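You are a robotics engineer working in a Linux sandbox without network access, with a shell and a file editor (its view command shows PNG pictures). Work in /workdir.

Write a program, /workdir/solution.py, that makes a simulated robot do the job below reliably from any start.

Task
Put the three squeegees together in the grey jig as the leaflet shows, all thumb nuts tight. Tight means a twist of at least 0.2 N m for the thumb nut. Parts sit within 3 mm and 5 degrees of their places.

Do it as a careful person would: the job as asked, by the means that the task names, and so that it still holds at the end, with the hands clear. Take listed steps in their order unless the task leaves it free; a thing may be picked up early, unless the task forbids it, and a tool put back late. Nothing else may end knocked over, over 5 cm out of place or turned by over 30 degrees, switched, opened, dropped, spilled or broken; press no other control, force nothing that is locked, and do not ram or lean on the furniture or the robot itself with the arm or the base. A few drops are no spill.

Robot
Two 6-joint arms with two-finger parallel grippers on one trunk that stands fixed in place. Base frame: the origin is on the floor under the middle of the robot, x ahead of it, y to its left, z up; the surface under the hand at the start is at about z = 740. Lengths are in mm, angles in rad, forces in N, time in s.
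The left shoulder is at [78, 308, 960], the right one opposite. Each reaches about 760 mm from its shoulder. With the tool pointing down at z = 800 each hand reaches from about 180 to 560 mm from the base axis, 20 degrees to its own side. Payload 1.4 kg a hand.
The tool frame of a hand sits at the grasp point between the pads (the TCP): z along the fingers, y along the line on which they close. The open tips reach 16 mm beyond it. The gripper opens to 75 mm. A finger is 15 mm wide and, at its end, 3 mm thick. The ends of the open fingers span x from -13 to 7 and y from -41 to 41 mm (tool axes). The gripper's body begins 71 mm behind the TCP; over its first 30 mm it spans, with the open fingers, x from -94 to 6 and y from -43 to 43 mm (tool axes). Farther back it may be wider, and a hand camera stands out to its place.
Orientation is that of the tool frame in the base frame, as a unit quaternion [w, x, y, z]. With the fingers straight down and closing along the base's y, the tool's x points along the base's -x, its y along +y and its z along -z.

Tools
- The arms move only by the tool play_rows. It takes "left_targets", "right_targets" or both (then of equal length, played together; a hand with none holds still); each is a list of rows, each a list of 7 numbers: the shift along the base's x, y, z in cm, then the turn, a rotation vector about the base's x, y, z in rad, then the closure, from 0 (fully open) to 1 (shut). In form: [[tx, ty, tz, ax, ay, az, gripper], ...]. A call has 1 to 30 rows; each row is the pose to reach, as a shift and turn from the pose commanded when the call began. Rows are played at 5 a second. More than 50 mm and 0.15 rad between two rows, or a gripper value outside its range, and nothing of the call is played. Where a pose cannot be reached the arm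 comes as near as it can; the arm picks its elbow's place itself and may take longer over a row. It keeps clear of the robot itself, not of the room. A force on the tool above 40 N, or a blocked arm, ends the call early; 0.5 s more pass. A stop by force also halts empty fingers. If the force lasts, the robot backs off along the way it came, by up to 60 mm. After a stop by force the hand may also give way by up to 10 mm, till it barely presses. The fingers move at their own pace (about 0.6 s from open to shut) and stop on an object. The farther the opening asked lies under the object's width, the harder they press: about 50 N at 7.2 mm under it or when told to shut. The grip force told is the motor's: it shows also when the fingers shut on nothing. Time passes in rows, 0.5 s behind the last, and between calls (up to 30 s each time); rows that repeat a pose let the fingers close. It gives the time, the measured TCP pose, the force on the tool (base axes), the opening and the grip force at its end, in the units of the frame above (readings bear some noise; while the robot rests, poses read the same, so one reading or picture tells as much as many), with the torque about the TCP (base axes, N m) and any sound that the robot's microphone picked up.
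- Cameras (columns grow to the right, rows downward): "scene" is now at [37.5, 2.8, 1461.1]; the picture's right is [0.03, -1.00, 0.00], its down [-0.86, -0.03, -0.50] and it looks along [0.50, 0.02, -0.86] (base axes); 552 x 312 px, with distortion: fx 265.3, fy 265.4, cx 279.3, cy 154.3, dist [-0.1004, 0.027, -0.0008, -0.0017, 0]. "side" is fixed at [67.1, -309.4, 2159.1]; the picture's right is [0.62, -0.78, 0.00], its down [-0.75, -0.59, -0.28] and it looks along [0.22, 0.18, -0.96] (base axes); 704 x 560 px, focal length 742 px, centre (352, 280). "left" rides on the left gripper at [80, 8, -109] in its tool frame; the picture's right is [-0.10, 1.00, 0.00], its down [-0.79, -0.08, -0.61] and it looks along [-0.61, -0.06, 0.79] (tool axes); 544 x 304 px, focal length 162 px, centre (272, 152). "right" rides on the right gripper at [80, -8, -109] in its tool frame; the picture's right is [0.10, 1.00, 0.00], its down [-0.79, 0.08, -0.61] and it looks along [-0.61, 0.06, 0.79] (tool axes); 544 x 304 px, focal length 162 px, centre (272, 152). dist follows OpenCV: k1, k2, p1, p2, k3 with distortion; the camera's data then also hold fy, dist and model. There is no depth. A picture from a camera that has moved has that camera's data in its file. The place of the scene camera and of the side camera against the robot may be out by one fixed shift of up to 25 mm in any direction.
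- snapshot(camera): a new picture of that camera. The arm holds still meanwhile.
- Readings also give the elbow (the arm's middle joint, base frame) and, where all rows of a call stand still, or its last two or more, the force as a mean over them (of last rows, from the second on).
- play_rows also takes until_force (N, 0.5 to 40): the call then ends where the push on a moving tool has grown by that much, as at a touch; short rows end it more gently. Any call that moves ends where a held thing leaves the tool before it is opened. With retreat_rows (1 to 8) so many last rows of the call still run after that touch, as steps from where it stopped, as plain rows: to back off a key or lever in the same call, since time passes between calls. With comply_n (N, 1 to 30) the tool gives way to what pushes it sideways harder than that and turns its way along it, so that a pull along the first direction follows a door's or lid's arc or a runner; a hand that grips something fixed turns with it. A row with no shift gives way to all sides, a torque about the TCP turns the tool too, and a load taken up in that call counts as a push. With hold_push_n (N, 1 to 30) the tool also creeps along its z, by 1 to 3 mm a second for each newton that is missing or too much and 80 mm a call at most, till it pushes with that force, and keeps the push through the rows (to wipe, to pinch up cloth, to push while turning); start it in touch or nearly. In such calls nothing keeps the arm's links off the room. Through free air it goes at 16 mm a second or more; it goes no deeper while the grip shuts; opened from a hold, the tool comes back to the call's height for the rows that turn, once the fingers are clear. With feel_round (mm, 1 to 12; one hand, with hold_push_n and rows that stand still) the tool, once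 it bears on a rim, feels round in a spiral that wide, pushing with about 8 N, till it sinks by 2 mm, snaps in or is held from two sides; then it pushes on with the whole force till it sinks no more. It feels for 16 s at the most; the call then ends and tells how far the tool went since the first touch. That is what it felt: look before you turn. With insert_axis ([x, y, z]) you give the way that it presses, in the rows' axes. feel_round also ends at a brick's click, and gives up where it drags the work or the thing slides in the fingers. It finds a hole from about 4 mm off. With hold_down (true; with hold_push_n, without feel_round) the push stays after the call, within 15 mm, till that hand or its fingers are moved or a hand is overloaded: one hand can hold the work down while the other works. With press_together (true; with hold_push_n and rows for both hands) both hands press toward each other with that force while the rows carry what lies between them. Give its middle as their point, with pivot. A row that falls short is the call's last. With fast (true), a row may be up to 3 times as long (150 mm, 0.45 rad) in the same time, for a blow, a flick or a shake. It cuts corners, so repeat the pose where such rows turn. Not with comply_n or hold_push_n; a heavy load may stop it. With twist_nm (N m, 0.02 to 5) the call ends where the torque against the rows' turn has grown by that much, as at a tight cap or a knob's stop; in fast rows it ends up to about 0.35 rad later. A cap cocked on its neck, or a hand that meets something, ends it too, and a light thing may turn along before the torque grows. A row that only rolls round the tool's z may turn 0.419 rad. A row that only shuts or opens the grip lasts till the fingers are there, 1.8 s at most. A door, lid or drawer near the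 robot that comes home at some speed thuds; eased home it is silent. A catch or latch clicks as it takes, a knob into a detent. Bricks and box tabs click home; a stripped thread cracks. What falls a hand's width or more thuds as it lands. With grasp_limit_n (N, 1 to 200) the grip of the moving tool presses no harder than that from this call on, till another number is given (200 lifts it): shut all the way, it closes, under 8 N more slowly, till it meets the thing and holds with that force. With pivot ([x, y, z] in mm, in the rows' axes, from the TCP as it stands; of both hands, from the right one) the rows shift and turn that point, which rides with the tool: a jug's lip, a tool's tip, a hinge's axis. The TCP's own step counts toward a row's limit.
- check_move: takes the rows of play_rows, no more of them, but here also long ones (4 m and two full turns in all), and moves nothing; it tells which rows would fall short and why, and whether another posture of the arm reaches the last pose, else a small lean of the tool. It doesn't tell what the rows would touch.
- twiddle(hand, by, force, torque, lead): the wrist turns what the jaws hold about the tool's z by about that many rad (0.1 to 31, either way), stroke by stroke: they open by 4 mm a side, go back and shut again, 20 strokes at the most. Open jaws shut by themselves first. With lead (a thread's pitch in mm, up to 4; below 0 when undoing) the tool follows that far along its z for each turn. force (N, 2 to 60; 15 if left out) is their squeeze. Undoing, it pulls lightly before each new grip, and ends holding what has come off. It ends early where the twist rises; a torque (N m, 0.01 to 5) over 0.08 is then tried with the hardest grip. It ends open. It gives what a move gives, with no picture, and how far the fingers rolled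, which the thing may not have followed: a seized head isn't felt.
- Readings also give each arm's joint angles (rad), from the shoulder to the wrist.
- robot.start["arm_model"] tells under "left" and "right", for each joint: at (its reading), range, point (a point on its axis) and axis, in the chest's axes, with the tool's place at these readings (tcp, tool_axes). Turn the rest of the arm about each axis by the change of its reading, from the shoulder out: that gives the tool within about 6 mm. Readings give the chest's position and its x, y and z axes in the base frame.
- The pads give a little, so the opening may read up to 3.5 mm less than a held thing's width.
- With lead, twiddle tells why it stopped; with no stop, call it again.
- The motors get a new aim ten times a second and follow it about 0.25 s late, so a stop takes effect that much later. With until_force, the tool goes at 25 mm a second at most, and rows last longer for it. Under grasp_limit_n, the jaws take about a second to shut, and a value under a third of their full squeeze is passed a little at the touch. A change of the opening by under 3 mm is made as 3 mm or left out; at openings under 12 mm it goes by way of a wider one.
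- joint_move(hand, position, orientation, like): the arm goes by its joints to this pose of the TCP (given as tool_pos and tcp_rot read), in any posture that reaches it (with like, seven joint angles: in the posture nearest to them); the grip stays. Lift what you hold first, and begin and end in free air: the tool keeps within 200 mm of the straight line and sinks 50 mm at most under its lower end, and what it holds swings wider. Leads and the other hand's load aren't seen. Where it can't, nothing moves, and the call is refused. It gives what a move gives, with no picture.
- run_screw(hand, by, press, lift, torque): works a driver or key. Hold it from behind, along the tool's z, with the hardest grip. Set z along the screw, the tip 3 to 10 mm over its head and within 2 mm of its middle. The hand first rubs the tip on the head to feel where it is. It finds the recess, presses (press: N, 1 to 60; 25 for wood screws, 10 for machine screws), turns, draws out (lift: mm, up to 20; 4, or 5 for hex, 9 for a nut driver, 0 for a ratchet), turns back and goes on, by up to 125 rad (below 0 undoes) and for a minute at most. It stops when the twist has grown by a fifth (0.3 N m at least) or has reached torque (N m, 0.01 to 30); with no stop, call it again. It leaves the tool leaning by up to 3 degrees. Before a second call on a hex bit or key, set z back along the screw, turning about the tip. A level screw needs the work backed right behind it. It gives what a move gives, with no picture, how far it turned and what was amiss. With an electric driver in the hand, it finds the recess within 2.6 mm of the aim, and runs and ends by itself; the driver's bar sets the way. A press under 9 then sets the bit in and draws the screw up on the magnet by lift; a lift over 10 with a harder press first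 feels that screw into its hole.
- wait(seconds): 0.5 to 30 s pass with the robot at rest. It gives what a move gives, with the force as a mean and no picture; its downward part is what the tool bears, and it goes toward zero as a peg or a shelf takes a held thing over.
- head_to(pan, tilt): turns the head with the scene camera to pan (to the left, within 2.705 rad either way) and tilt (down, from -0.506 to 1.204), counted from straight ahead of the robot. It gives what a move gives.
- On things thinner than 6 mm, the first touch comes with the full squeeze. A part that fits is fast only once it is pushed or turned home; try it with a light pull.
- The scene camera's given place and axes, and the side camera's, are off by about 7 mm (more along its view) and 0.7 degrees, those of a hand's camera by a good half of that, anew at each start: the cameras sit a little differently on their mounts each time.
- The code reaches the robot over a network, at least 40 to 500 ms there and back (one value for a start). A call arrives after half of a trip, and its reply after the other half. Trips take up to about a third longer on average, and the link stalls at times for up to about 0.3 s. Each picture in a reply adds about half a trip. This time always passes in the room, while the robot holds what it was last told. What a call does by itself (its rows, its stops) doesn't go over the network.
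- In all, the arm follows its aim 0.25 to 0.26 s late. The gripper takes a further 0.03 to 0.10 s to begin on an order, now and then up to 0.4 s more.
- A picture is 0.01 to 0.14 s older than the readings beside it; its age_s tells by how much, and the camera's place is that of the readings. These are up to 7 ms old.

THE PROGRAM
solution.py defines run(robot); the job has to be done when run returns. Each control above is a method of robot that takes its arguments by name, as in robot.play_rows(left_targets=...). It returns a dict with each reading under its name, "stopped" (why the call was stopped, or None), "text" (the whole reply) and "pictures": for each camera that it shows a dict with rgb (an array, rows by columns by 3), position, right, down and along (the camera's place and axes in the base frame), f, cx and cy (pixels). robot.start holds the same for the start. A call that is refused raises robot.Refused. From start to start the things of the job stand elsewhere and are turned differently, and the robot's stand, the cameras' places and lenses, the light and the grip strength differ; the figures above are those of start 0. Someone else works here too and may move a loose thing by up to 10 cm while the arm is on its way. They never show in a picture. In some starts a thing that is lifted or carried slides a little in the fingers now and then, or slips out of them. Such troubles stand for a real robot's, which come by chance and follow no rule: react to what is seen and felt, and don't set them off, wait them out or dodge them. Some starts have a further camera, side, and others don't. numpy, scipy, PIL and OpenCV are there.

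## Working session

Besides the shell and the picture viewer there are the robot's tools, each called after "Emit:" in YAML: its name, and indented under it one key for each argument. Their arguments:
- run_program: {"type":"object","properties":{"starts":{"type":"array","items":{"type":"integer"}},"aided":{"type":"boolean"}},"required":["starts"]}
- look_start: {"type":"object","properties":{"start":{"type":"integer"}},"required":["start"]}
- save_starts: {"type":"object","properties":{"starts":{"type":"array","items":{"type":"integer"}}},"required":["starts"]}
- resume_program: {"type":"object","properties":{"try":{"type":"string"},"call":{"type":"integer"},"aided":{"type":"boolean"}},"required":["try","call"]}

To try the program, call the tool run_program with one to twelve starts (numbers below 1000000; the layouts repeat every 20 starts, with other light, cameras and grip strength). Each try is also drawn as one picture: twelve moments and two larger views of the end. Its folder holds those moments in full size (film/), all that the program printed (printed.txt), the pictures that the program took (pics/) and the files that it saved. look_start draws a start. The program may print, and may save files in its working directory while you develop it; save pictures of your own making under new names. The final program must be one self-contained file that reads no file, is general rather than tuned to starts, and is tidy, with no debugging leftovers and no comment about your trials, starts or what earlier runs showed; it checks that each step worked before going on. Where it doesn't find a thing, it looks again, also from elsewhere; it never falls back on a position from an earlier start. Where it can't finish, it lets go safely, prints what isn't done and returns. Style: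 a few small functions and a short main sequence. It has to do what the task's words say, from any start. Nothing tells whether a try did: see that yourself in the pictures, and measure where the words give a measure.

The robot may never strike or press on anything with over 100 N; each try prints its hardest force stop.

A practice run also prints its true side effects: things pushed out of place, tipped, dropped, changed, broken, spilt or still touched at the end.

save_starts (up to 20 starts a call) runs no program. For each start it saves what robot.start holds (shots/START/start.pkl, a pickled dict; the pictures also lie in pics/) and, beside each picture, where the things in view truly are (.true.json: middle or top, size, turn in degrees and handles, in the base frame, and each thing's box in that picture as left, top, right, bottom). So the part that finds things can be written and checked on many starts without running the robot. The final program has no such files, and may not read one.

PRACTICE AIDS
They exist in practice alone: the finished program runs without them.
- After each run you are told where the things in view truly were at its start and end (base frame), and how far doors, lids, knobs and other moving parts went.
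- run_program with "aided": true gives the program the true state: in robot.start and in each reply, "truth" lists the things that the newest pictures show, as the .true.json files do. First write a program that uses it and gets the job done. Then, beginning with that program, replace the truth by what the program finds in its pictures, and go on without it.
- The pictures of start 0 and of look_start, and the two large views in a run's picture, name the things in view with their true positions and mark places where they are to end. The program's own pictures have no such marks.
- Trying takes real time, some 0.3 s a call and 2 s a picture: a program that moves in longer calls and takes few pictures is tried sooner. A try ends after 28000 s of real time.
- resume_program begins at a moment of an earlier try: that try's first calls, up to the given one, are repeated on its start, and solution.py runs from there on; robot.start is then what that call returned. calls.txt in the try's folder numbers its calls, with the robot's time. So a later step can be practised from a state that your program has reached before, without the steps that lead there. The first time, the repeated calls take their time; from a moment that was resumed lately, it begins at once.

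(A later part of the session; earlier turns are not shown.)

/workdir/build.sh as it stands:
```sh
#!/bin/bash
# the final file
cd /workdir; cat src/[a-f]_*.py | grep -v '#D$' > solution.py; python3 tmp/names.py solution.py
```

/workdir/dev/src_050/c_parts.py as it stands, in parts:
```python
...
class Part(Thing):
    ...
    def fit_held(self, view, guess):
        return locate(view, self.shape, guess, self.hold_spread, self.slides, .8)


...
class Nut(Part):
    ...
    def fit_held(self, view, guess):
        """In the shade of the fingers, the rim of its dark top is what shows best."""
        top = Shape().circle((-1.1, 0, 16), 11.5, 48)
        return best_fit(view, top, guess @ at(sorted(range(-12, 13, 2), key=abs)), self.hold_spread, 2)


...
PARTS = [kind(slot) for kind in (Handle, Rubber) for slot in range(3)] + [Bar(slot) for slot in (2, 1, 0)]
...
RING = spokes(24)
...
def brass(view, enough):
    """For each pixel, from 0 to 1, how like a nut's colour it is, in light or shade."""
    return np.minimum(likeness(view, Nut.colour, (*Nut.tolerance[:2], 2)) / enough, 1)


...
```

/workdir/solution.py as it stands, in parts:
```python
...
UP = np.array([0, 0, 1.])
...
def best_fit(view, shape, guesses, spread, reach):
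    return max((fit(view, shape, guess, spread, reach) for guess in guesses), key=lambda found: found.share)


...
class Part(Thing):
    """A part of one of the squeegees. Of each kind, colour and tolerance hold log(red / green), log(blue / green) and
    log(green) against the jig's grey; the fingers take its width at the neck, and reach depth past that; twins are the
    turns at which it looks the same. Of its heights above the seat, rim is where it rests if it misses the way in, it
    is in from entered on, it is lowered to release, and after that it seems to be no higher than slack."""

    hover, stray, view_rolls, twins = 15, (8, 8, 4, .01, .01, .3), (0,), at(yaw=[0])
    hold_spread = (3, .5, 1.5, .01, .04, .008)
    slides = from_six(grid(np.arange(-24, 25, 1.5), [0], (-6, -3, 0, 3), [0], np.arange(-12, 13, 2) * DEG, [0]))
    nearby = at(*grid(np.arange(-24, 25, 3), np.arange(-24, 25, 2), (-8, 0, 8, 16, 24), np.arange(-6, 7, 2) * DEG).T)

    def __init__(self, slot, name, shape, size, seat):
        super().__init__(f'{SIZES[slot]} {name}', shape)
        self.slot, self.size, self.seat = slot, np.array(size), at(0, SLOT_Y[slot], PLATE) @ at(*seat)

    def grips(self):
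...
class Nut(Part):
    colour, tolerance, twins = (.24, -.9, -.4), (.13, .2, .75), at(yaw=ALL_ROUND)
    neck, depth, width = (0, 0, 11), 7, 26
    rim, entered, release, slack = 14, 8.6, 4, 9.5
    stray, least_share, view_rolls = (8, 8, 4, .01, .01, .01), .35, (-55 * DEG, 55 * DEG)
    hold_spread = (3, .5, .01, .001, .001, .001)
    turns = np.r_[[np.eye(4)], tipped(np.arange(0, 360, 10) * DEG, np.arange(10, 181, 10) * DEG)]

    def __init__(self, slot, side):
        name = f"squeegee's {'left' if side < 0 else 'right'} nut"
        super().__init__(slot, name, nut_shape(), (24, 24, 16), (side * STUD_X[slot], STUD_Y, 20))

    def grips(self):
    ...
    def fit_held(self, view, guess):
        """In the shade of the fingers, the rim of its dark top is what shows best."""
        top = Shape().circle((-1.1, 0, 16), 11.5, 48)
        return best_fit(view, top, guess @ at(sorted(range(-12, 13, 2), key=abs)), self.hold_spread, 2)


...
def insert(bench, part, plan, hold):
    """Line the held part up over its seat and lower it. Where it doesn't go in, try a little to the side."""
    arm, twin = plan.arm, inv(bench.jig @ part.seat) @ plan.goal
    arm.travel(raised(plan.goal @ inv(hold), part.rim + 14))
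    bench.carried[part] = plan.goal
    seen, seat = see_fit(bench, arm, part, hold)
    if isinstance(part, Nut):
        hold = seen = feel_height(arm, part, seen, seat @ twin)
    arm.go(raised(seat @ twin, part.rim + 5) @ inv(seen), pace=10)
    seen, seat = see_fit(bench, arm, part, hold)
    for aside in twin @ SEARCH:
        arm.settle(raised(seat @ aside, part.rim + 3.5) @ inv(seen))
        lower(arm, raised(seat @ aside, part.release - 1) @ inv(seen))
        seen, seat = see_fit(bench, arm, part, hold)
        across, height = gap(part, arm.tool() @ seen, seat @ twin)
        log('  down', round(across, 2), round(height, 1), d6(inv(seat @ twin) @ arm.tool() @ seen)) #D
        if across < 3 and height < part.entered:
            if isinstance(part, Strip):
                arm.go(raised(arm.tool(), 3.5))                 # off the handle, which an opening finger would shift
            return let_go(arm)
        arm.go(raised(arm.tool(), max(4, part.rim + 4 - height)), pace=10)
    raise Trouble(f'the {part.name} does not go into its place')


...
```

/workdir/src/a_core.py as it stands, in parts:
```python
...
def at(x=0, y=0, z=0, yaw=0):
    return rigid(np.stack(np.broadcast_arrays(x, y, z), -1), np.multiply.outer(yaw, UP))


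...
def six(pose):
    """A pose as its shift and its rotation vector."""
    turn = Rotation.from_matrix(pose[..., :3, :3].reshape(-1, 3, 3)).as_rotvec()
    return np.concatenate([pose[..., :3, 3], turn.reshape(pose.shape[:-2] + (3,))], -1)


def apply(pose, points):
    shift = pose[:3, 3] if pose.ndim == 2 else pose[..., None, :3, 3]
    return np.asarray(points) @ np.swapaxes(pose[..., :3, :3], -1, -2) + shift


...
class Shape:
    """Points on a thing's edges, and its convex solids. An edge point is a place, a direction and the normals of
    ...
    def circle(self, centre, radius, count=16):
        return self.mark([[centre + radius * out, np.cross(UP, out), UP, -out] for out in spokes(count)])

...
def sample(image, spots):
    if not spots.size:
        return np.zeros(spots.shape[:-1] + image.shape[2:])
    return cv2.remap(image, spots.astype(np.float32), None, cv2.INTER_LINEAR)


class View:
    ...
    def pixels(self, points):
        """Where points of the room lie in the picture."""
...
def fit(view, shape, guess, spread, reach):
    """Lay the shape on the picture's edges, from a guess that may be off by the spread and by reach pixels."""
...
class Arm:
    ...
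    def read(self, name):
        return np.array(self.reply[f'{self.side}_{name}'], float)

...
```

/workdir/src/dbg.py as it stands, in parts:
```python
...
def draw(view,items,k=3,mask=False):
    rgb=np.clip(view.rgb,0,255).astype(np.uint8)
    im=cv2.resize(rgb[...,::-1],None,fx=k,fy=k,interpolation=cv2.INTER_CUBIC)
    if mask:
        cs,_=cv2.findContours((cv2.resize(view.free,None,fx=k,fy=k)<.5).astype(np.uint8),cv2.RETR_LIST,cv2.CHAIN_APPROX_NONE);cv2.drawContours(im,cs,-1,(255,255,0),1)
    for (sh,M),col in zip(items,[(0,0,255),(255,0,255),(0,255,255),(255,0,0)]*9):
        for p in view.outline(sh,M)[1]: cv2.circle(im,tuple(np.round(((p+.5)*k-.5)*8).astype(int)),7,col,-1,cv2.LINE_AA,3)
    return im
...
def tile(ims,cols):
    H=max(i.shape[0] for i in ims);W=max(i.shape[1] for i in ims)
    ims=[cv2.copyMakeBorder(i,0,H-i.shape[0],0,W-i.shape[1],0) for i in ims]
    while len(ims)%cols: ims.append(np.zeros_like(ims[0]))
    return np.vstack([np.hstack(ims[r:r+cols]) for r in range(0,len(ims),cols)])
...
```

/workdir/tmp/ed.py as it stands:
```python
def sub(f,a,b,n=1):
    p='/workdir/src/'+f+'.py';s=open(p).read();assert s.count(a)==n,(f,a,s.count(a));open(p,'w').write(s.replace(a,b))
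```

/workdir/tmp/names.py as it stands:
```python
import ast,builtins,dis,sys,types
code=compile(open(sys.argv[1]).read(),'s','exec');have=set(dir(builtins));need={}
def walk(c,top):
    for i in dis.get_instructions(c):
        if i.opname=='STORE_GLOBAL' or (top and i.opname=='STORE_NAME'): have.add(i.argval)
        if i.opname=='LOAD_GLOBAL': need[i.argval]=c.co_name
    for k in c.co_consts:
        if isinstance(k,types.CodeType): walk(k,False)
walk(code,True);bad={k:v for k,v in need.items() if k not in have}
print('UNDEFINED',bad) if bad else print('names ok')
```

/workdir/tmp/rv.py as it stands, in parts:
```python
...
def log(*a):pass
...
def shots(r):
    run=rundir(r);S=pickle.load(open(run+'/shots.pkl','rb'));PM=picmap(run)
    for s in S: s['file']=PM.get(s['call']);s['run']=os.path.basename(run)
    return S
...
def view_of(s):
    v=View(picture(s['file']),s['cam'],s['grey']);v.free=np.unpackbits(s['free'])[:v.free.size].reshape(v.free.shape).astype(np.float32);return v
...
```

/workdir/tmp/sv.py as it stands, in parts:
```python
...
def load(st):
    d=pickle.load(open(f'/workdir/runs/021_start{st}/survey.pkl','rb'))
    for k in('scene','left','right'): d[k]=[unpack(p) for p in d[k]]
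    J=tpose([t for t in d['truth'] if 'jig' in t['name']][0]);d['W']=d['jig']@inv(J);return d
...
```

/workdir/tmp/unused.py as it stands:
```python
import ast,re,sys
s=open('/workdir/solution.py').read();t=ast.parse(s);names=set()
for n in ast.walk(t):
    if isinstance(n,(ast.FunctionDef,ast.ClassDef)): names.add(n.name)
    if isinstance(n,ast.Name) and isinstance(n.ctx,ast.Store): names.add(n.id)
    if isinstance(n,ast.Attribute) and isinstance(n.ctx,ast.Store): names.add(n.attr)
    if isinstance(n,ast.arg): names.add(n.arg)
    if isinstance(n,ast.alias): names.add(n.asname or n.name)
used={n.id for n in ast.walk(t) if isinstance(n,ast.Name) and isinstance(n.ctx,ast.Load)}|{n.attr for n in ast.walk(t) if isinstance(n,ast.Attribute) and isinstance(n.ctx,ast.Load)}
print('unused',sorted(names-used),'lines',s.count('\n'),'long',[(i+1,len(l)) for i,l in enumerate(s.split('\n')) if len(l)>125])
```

View /workdir/tmp/m.png

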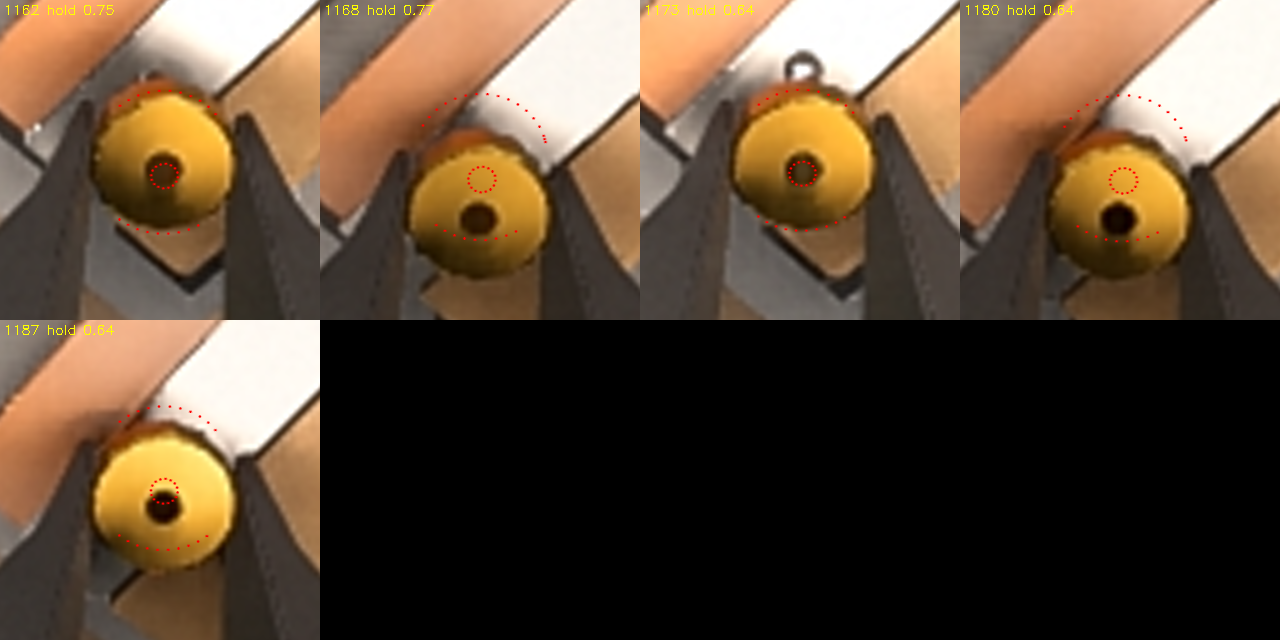

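```bash
cd /workdir && cat src/spy.py tmp/rv.py src/load.py tmp/pm.py; ls -d runs/*/pics | wc -l; nproc; df -h . | tail -1
```

```text
class Spy:
    def __init__(s,r,n=0): s.r=r;s.start=r.start;s.n=n;s.Refused=getattr(r,'Refused',KeyError)
    def __getattr__(s,k):
        def f(**kw):
            s.n+=1;rep=getattr(s.r,k)(**kw);s.last=rep
            if k=='snapshot': rep['pictures'][kw['camera']]['call']=s.n
            if rep.get('stopped') and not('until_force' in kw or 'twist_nm' in kw): log('STOP',s.n,rep['stopped'])
            for l in rep.get('text','').splitlines():
                if any(w in l for w in('sound','short','heard','microphone')): log('TEXT',s.n,l[:200])
            return rep
        return f
LOG=open('log.txt','w');SHOTS=[];SPY=[None]
def log(*a): print(*a,file=LOG,flush=True)
def shot(tag,view,thing,found,guess):
    shape=getattr(thing,'shape',thing);name=getattr(thing,'name','')
    log('   ~%d'%view.data['call'],tag,name,round(found.share,2),d6(inv(guess)@found.pose),fmt(found.pose) if tag in('examine','pull') else '')
    pts,spots,_=view.outline(shape,found.pose)
    SHOTS.append(dict(tag=tag,name=name,call=view.data['call'],cam=view.pose,grey=view.grey,free=np.packbits(view.free>.5),guess=guess,pose=found.pose,share=found.share,spots=spots.astype(np.float32)))
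exec(open('/workdir/src/load.py').read())
sys.path.insert(0,'/workdir/tmp');from pm import picmap
def log(*a):pass
def shot(*a):pass
def rundir(r): return glob.glob('/workdir/runs/'+r+'*')[0]
def shots(r):
    run=rundir(r);S=pickle.load(open(run+'/shots.pkl','rb'));PM=picmap(run)
    for s in S: s['file']=PM.get(s['call']);s['run']=os.path.basename(run)
    return S
def picture(f):
    d=json.load(open(f[:-4]+'.json'));d['rgb']=cv2.imread(f)[...,::-1].copy();return d
def view_of(s):
    v=View(picture(s['file']),s['cam'],s['grey']);v.free=np.unpackbits(s['free'])[:v.free.size].reshape(v.free.shape).astype(np.float32);return v
PART={p.name:p for p in PARTS}
def grey3(a): return cv2.cvtColor((np.clip(a,0,1)*255).astype(np.uint8),cv2.COLOR_GRAY2BGR)
def bgr(v): return np.clip(v.rgb[...,::-1],0,255).astype(np.uint8)
def bench_of(r,call):
    d=rundir(r);ck=max(c for c in(int(f.split('_')[-1][:-4]) for f in glob.glob(d+'/state_*.pkl')) if c<=call)
    st=pickle.load(open(d+'/state_%d.pkl'%ck,'rb'))
    class R: start=st['start']
    b=Bench(R);b.jig,b.home,b.grey=st['jig'],st['home'],st['grey'];b.fitted=[PARTS[i] for i in st['fitted']]
    for a,s,w in zip(b.arms,st['arms'],st['walls']): a.errors=s[0];a.wall=w
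    PM=picmap(d);f=PM[max(c for c in PM if c<=call and 'scene' in PM[c])];b.overview=lambda pan=0:View(picture(f),grey=b.grey)
    return b
import glob as _g
for _f in sorted(_g.glob('/workdir/src/[a-e]_*.py'))+['/workdir/src/dbg.py']: exec(compile(open(_f).read(),_f,'exec'))
import glob,os
def picmap(run):
    calls=[int(l.split()[0]) for l in open(run+'/calls.txt') if 'snapshot' in l]
    pics=sorted((f for f in glob.glob(run+'/pics/*.png') if not os.path.basename(f).startswith('000')),key=lambda f:int(os.path.basename(f).split('_')[0]))
    return dict(zip(calls[::-1],pics[::-1]))
12
2
/dev/vda        252G  8.4G   73G  11% /
```

```bash
cd /workdir/tmp && cat > t_nh.py <<'E'
exec(open('/workdir/tmp/rv.py').read())
top = Shape().circle((-1.1, 0, 16), 11.5, 48)
out=[]
for r in sorted(glob.glob('/workdir/runs/050*')):
    r=os.path.basename(r)
    for s in shots(r):
        if s['tag']!='hold' or 'nut' not in s['name']: continue
        if r.endswith('818') and s['call']>1260: continue
        if r.endswith('809') and len([o for o in out if o['run']==r])>45: continue
        v=view_of(s);g=s['guess'];B=brass(v,.35)
        c=[]
        for p in g@at(sorted(range(-12,13,2),key=abs)):
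            f=fit(v,top,p,Nut.hold_spread,2)
            ring=sample(B,v.pixels(apply(f.pose,9.5*RING+(-1.1,0,16)))[None])[0]
            c.append((six(inv(g)@f.pose)[0],f.share,ring.mean()))
        out.append(dict(run=r,call=s['call'],c=np.array(c),s=s))
pickle.dump(out,open('nh.pkl','wb'))
print(len(out))
n=0
for o in out:
    c=o['c'];a=c[c[:,1].argmax()];b=c[(c[:,1]+2*c[:,2]).argmax()]
    if abs(a[0]-b[0])>.8 or b[2]<.8 or b[1]<.5: print(o['run'],o['call'],a,b);n+=1
print(n)
E
time python3 t_nh.py
```

```text
268
050_start718 1160 [2.12 1.   0.7 ] [2.08 1.   0.7 ]
050_start718 1166 [-2.02  1.    0.69] [-2.08  1.    0.69]
050_start718 1170 [-2.04  1.    0.69] [-2.1  1.   0.7]
050_start809 724 [-0.99  0.68  0.94] [-1.81  0.64  0.97]
050_start809 737 [-1.01  0.64  0.92] [-1.98  0.57  0.97]
050_start809 742 [-0.97  0.73  0.91] [-2.76  0.59  1.  ]
050_start809 748 [-0.94  0.59  0.9 ] [-2.87  0.5   1.  ]
050_start809 753 [-0.85  0.64  0.92] [-1.68  0.57  0.98]
050_start809 773 [-0.76  0.64  0.89] [-2.86  0.5   1.  ]
050_start809 976 [-2.25  0.91  0.76] [-4.53  0.5   1.  ]
050_start809 979 [-2.25  0.91  0.79] [-4.55  0.5   1.  ]
050_start809 1006 [-3.96  0.91  0.77] [-3.96  0.91  0.77]
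050_start809 1009 [-3.86  0.91  0.76] [-6.25  0.5   0.99]
050_start809 1038 [-3.61  0.78  0.74] [-5.48  0.43  1.  ]
050_start809 1041 [-3.39  0.78  0.73] [-5.51  0.48  1.  ]
050_start809 1103 [-3.15  0.65  0.76] [-4.97  0.39  1.  ]
050_start809 1131 [-5.11  0.64  0.69] [-7.68  0.61  0.95]
050_start809 1135 [-5.07  0.59  0.71] [-7.69  0.52  0.95]
050_start810 1141 [-10.21   0.52   0.79] [2.32 0.5  1.  ]
050_start811 1028 [-6.09  0.62  0.66] [-3.65  0.58  0.95]
050_start811 1040 [2.42 0.74 0.9 ] [6.32 0.68 0.97]
050_start818 1168 [-7.68  0.77  0.52] [0.61 0.72 1.  ]
050_start818 1180 [-7.48  0.64  0.48] [0.97 0.52 1.  ]
050_start818 1246 [10.74  0.58  0.41] [3.18 0.52 1.  ]
050_start818 1250 [6.86 0.72 0.6 ] [1.78 0.6  1.  ]
050_start818 1256 [-12.96   0.52   0.52] [3.14 0.48 1.  ]
26
real	0m12.599s
user	0m11.800s
sys	0m0.703s
```

```bash
cd /workdir/tmp && cat > t_nh2.py <<'E'
exec(open('/workdir/tmp/rv.py').read())
top = Shape().circle((-1.1, 0, 16), 11.5, 48)
out=pickle.load(open('nh.pkl','rb'))
ims=[]
for o in out:
    c=o['c'];a=c[c[:,1].argmax()];b=c[(c[:,1]+2*c[:,2]).argmax()]
    if (o['run'][-3:],o['call']) in [('718',1160),('718',1166),('809',724),('809',742),('809',773),('809',976),('810',1141),('811',1028),('811',1040),('818',1168)]:
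        v=view_of(o['s']);g=o['s']['guess'];im=draw(v,[(top,g@at(a[0])),(top,g@at(b[0]))],k=4)
        m=v.pixels(apply(g,[0,0,16]));x,y=np.int32(m*4);im=im[y-130:y+130,x-125:x+125].copy();cv2.putText(im,o['run'][-3:]+' %d'%o['call'],(3,14),0,.45,(0,255,255),1);ims.append(im)
cv2.imwrite('m.png',tile(ims,5))
E
python3 t_nh2.py
```

```text
(no output)
```

View /workdir/tmp/m.png

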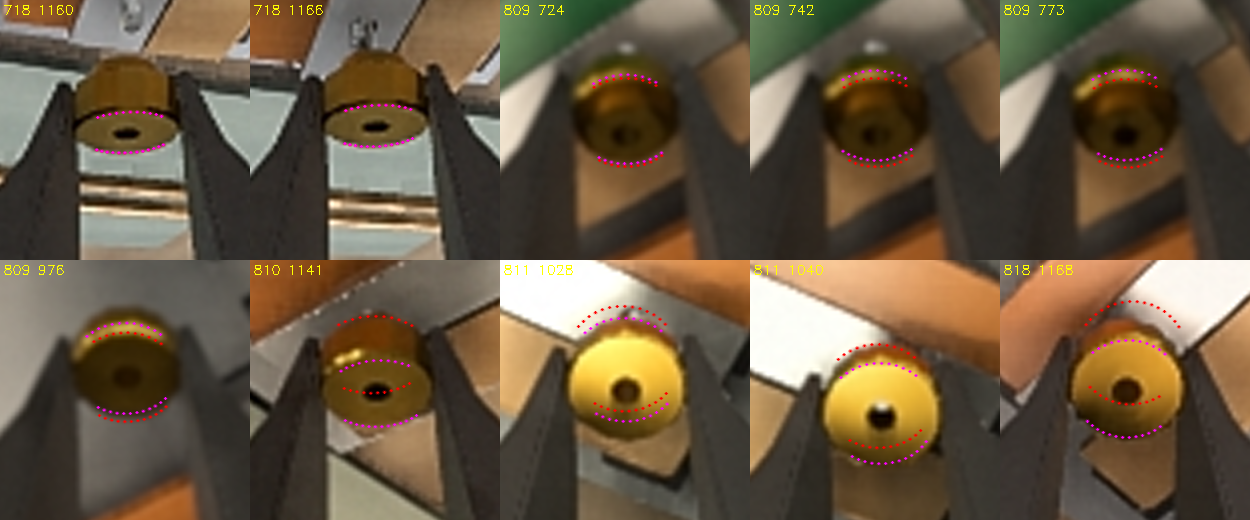

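```bash
cd /workdir/tmp && cat > t_nh.py <<'E'
exec(open('/workdir/tmp/rv.py').read())
top = Shape().circle((-1.1, 0, 16), 11.5, 48)
out=pickle.load(open('nh.pkl','rb'))
for o in out:
        s=o['s'];v=view_of(s);g=s['guess']
        c=[]
        for p in g@at(sorted(range(-12,13,2),key=abs)):
            f=fit(v,top,p,Nut.hold_spread,2)
            hole,face=np.median(sample(v.rgb[...,0],v.pixels(apply(f.pose,np.multiply.outer((1.8,5.5),RING)+(0,0,16)))),1)
            c.append((six(inv(g)@f.pose)[0],f.share,1-(hole+8)/(face+8)))
        o['c']=np.array(c)
pickle.dump(out,open('nh.pkl','wb'))
ims=[];H=[]
for o in out:
    c=o['c'];a=c[c[:,1].argmax()];b=c[(c[:,1]+np.clip(c[:,2],0,.3)*2).argmax()];H.append(b[2])
    if abs(a[0]-b[0])>.8 or b[2]<.1 or b[1]<.45:
        print(o['run'],o['call'],a,b)
        v=view_of(o['s']);g=o['s']['guess'];im=draw(v,[(top,g@at(a[0])),(top,g@at(b[0]))],k=3)
        m=v.pixels(apply(g,[0,0,16]));x,y=np.int32(m*3);im=im[y-95:y+95,x-90:x+90].copy();cv2.putText(im,o['run'][-3:]+' %d'%o['call'],(3,14),0,.45,(0,255,255),1);ims.append(im)
print(np.percentile(H,[0,5,25,50,75]))
cv2.imwrite('m.png',tile(ims[:28],7))
E
time python3 t_nh.py
```

```text
050_start718 971 [ 1.53  0.88 -0.  ] [ 1.53  0.88 -0.  ]
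050_start809 1095 [0.71 0.88 0.02] [0.71 0.88 0.02]
050_start809 1100 [-4.06  0.54  0.07] [5.12 0.17 0.36]
050_start809 1103 [-3.15  0.65  0.04] [-3.15  0.65  0.04]
050_start810 653 [ 0.59  1.   -0.27] [ 0.59  1.   -0.27]
050_start810 871 [ 2.51  1.   -0.02] [ 2.51  1.   -0.02]
050_start810 882 [0.63 1.   0.08] [0.63 1.   0.08]
050_start810 1141 [-10.21   0.52   0.01] [2.32 0.5  0.41]
050_start811 693 [0.1  1.   0.08] [0.11 1.   0.08]
050_start811 1028 [-6.09  0.62 -0.  ] [9.48 0.54 0.35]
050_start811 1040 [2.42 0.74 0.03] [6.29 0.68 0.78]
050_start818 1168 [-7.68  0.77 -0.09] [0.61 0.72 0.61]
050_start818 1180 [-7.48  0.64 -0.1 ] [0.97 0.52 0.77]
050_start818 1187 [-3.69  0.64  0.17] [-0.43  0.52  0.8 ]
050_start818 1194 [-3.67  0.54  0.14] [-0.34  0.48  0.81]
050_start818 1201 [-3.79  0.68  0.13] [-0.39  0.56  0.8 ]
050_start818 1208 [-3.67  0.65  0.14] [-0.28  0.56  0.8 ]
050_start818 1215 [-3.77  0.72  0.14] [-0.29  0.56  0.81]
050_start818 1240 [0.68 0.76 0.01] [0.92 0.76 0.03]
050_start818 1246 [10.74  0.58 -0.02] [1.76 0.4  0.29]
050_start818 1250 [ 6.86  0.72 -0.05] [1.78 0.6  0.21]
050_start818 1256 [-12.96   0.52  -0.03] [-0.41  0.48  0.21]
[-0.27  0.15  0.31  0.46  0.64]
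real	0m11.473s
user	0m11.537s
sys	0m0.120s
```

View /workdir/tmp/m.png

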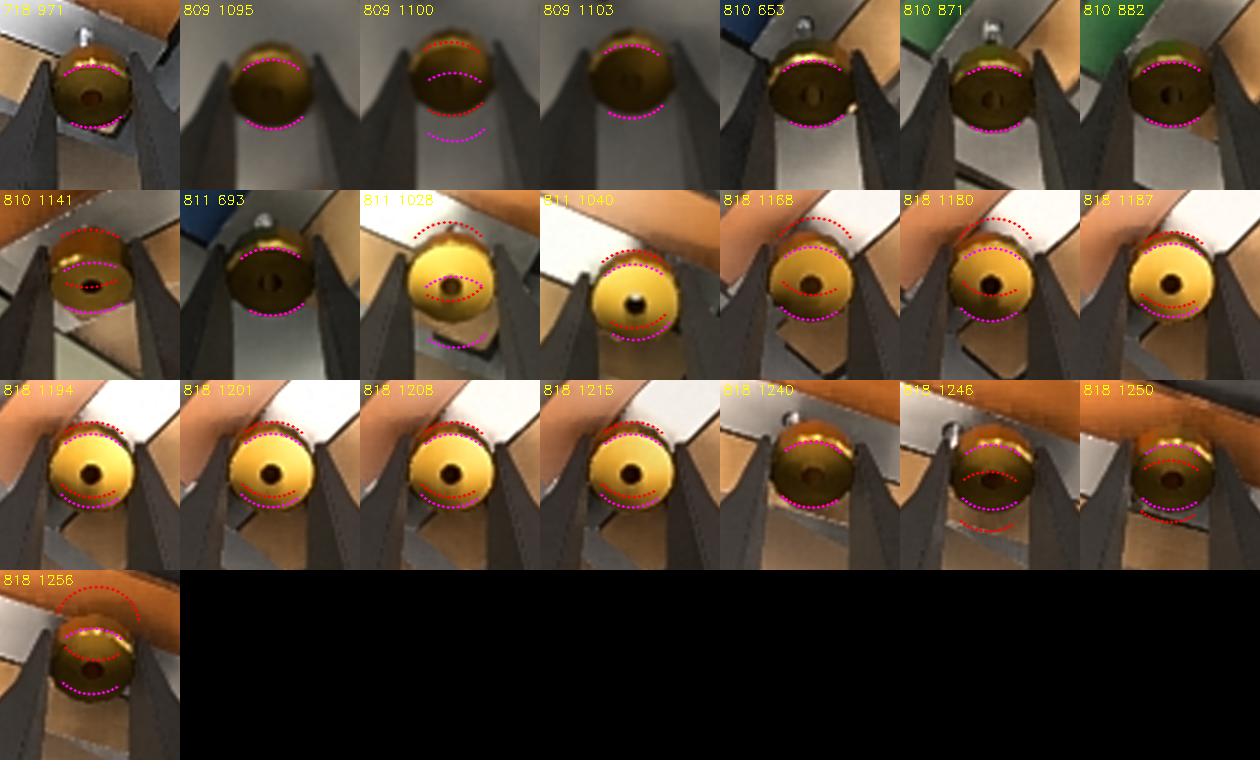

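```bash
cd /workdir/tmp && cat > t_nh.py <<'E'
exec(open('/workdir/tmp/rv.py').read())
top = Shape().circle((-1.1, 0, 16), 11.5, 48)
out=pickle.load(open('nh.pkl','rb'))
for o in out:
        s=o['s'];v=view_of(s);g=s['guess'];B=brass(v,.35)
        c=[]
        for p in g@at(sorted(range(-12,13,2),key=abs)):
            f=fit(v,top,p,Nut.hold_spread,2)
            spots=v.pixels(apply(f.pose,np.multiply.outer((1.8,6),RING)+(0,0,16)))
            hole,face=np.log(sample(v.rgb[...,0],spots)+8)
            c.append((six(inv(g)@f.pose)[0],f.share,np.percentile(face,15)-np.median(hole),sample(B,spots)[1].mean()))
        o['c']=np.array(c)
pickle.dump(out,open('nh.pkl','wb'))
ims=[];H=[]
for o in out:
    c=o['c'];a=c[c[:,1].argmax()];b=c[(c[:,1]+np.clip(c[:,2],0,.2)*2+c[:,3]).argmax()];H.append(b[2])
    if abs(a[0]-b[0])>.5 or b[1]<.45:
        print(o['run'],o['call'],a,b)
        v=view_of(o['s']);g=o['s']['guess'];im=draw(v,[(top,g@at(a[0])),(top,g@at(b[0]))],k=3)
        m=v.pixels(apply(g,[0,0,16]));x,y=np.int32(m*3);im=im[y-95:y+95,x-90:x+90].copy();cv2.putText(im,o['run'][-3:]+' %d'%o['call'],(3,14),0,.45,(0,255,255),1);ims.append(im)
print(np.percentile(H,[0,5,25,50,75]))
cv2.imwrite('m.png',tile(ims[:28],7))
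E
time python3 t_nh.py
```

```text
050_start810 1141 [-10.21   0.52  -0.09   0.85] [2.32 0.5  0.48 1.  ]
050_start811 1028 [-6.09  0.62 -0.54  0.8 ] [0.17 0.48 0.51 1.  ]
050_start811 1040 [ 2.42  0.74 -0.45  1.  ] [6.29 0.68 0.97 1.  ]
050_start818 1168 [-7.68  0.77 -0.26  0.91] [0.61 0.72 0.33 1.  ]
050_start818 1180 [-7.48  0.64 -0.34  0.89] [0.97 0.52 0.64 1.  ]
050_start818 1187 [-3.69  0.64 -0.2   0.9 ] [-0.4   0.52  1.24  1.  ]
050_start818 1194 [-3.67  0.54 -0.26  0.77] [-0.34  0.48  1.06  0.9 ]
050_start818 1201 [-3.79  0.68 -0.25  0.77] [-0.37  0.56  1.22  0.9 ]
050_start818 1208 [-3.67  0.65 -0.27  0.83] [-0.27  0.56  1.17  0.93]
050_start818 1215 [-3.77  0.72 -0.26  0.86] [-0.29  0.56  1.24  0.96]
050_start818 1246 [10.74  0.58 -0.13  0.6 ] [1.76 0.4  0.23 1.  ]
050_start818 1250 [ 6.86  0.72 -0.18  0.71] [1.78 0.6  0.14 1.  ]
050_start818 1256 [-12.96   0.52  -0.27   0.6 ] [-0.4   0.48  0.05  1.  ]
[-0.3   0.03  0.28  0.51  0.89]
real	0m13.205s
user	0m12.746s
sys	0m0.632s
```

View /workdir/tmp/m.png

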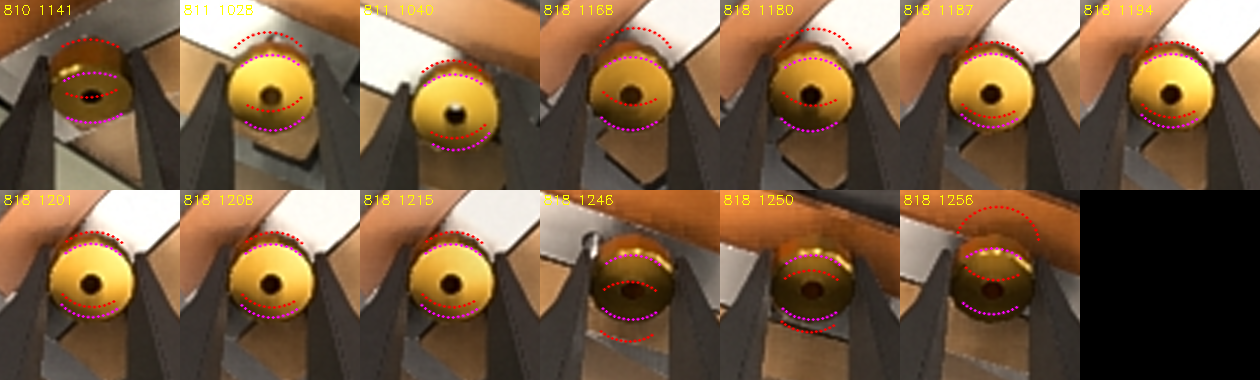

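```bash
cd /workdir/tmp && python3 - <<'E'
from ed import sub
sub('c_parts','''        """In the shade of the fingers, the rim of its dark top is what shows best."""
        top = Shape().circle((-1.1, 0, 16), 11.5, 48)
        return best_fit(view, top, guess @ at(sorted(range(-12, 13, 2), key=abs)), self.hold_spread, 2)
''','''        """In the shade of the fingers, the rim of its top is what shows best. The true rim has brass and a hole in it."""
        top, colour = Shape().circle((-1.1, 0, 16), 11.5, 48), brass(view, .35)

        def merit(found):
            spots = view.pixels(apply(found.pose, np.multiply.outer((1.8, 6), RING) + 16 * UP))
            hole, face = np.log(sample(view.rgb[..., 0], spots) + 8)
            return found.share + sample(colour, spots)[1].mean() + 2 * np.clip(np.percentile(face, 15) - np.median(hole), 0, .2)

        guesses = guess @ at(sorted(range(-12, 13, 2), key=abs))
        return max((fit(view, top, pose, self.hold_spread, 2) for pose in guesses), key=merit)
''')
sub('c_parts','''    is in from entered on, it is lowered to release, and after that it seems to be no higher than slack."""

    hover, stray, view_rolls, twins = 15, (8, 8, 4, .01, .01, .3), (0,), at(yaw=[0])
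''','''    is in from entered on, it is lowered to release, and after that it seems to be no higher than slack. Once in, it
    seems to be no farther to the side than play."""

    hover, stray, view_rolls, twins, play = 15, (8, 8, 4, .01, .01, .3), (0,), at(yaw=[0]), 3
''')
sub('c_parts','''    rim, entered, release, slack = 14, 8.6, 4, 9.5
''','''    rim, entered, release, slack, play = 14, 8.6, 4, 9.5, 9
''')
sub('e_steps','if across < 3 and height < part.entered:','if across < part.play and height < part.entered:')
E
cd /workdir && ./build.sh && python3 tmp/unused.py | tail; awk 'length>125' solution.py; wc -l solution.py; python3 -c "import solution"; grep -n "log(\|shot(\|EXTRA\|fmt(" solution.py | grep -v "np.log\|snapshot"
```

```text
names ok
unused ['_', 'run'] lines 1367 long [(751, 128)]
            return found.share + sample(colour, spots)[1].mean() + 2 * np.clip(np.percentile(face, 15) - np.median(hole), 0, .2)
1367 solution.py
636:    """A part of one of the squeegees. Of each kind, colour and tolerance hold log(red / green), log(blue / green) and
637:    log(green) against the jig's grey; the fingers take its width at the neck, and reach depth past that; twins are the
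```

```bash
cd /workdir/tmp && python3 - <<'E'
from ed import sub
sub('c_parts','''            return found.share + sample(colour, spots)[1].mean() + 2 * np.clip(np.percentile(face, 15) - np.median(hole), 0, .2)
''','''            darkness = np.clip(np.percentile(face, 15) - np.median(hole), 0, .2)
            return found.share + sample(colour, spots)[1].mean() + 2 * darkness
''')
E
cd /workdir && ./build.sh && python3 tmp/unused.py | tail -1; cd tmp; cat > t_nh3.py <<'E'
exec(open('/workdir/tmp/rv.py').read())
out=pickle.load(open('nh.pkl','rb'));d=[]
for o in out[::3]:
    c=o['c'];b=c[(c[:,1]+np.clip(c[:,2],0,.2)*2+c[:,3]).argmax()];s=o['s']
    d.append(six(inv(s['guess'])@PARTS[-1].fit_held(view_of(s),s['guess']).pose)[0]-b[0])
print(abs(np.array(d)).max())
E
python3 t_nh3.py; cp -r /workdir/src /workdir/dev/src_051
```

```text
names ok
unused ['_', 'run'] lines 1368 long []
0.0
```

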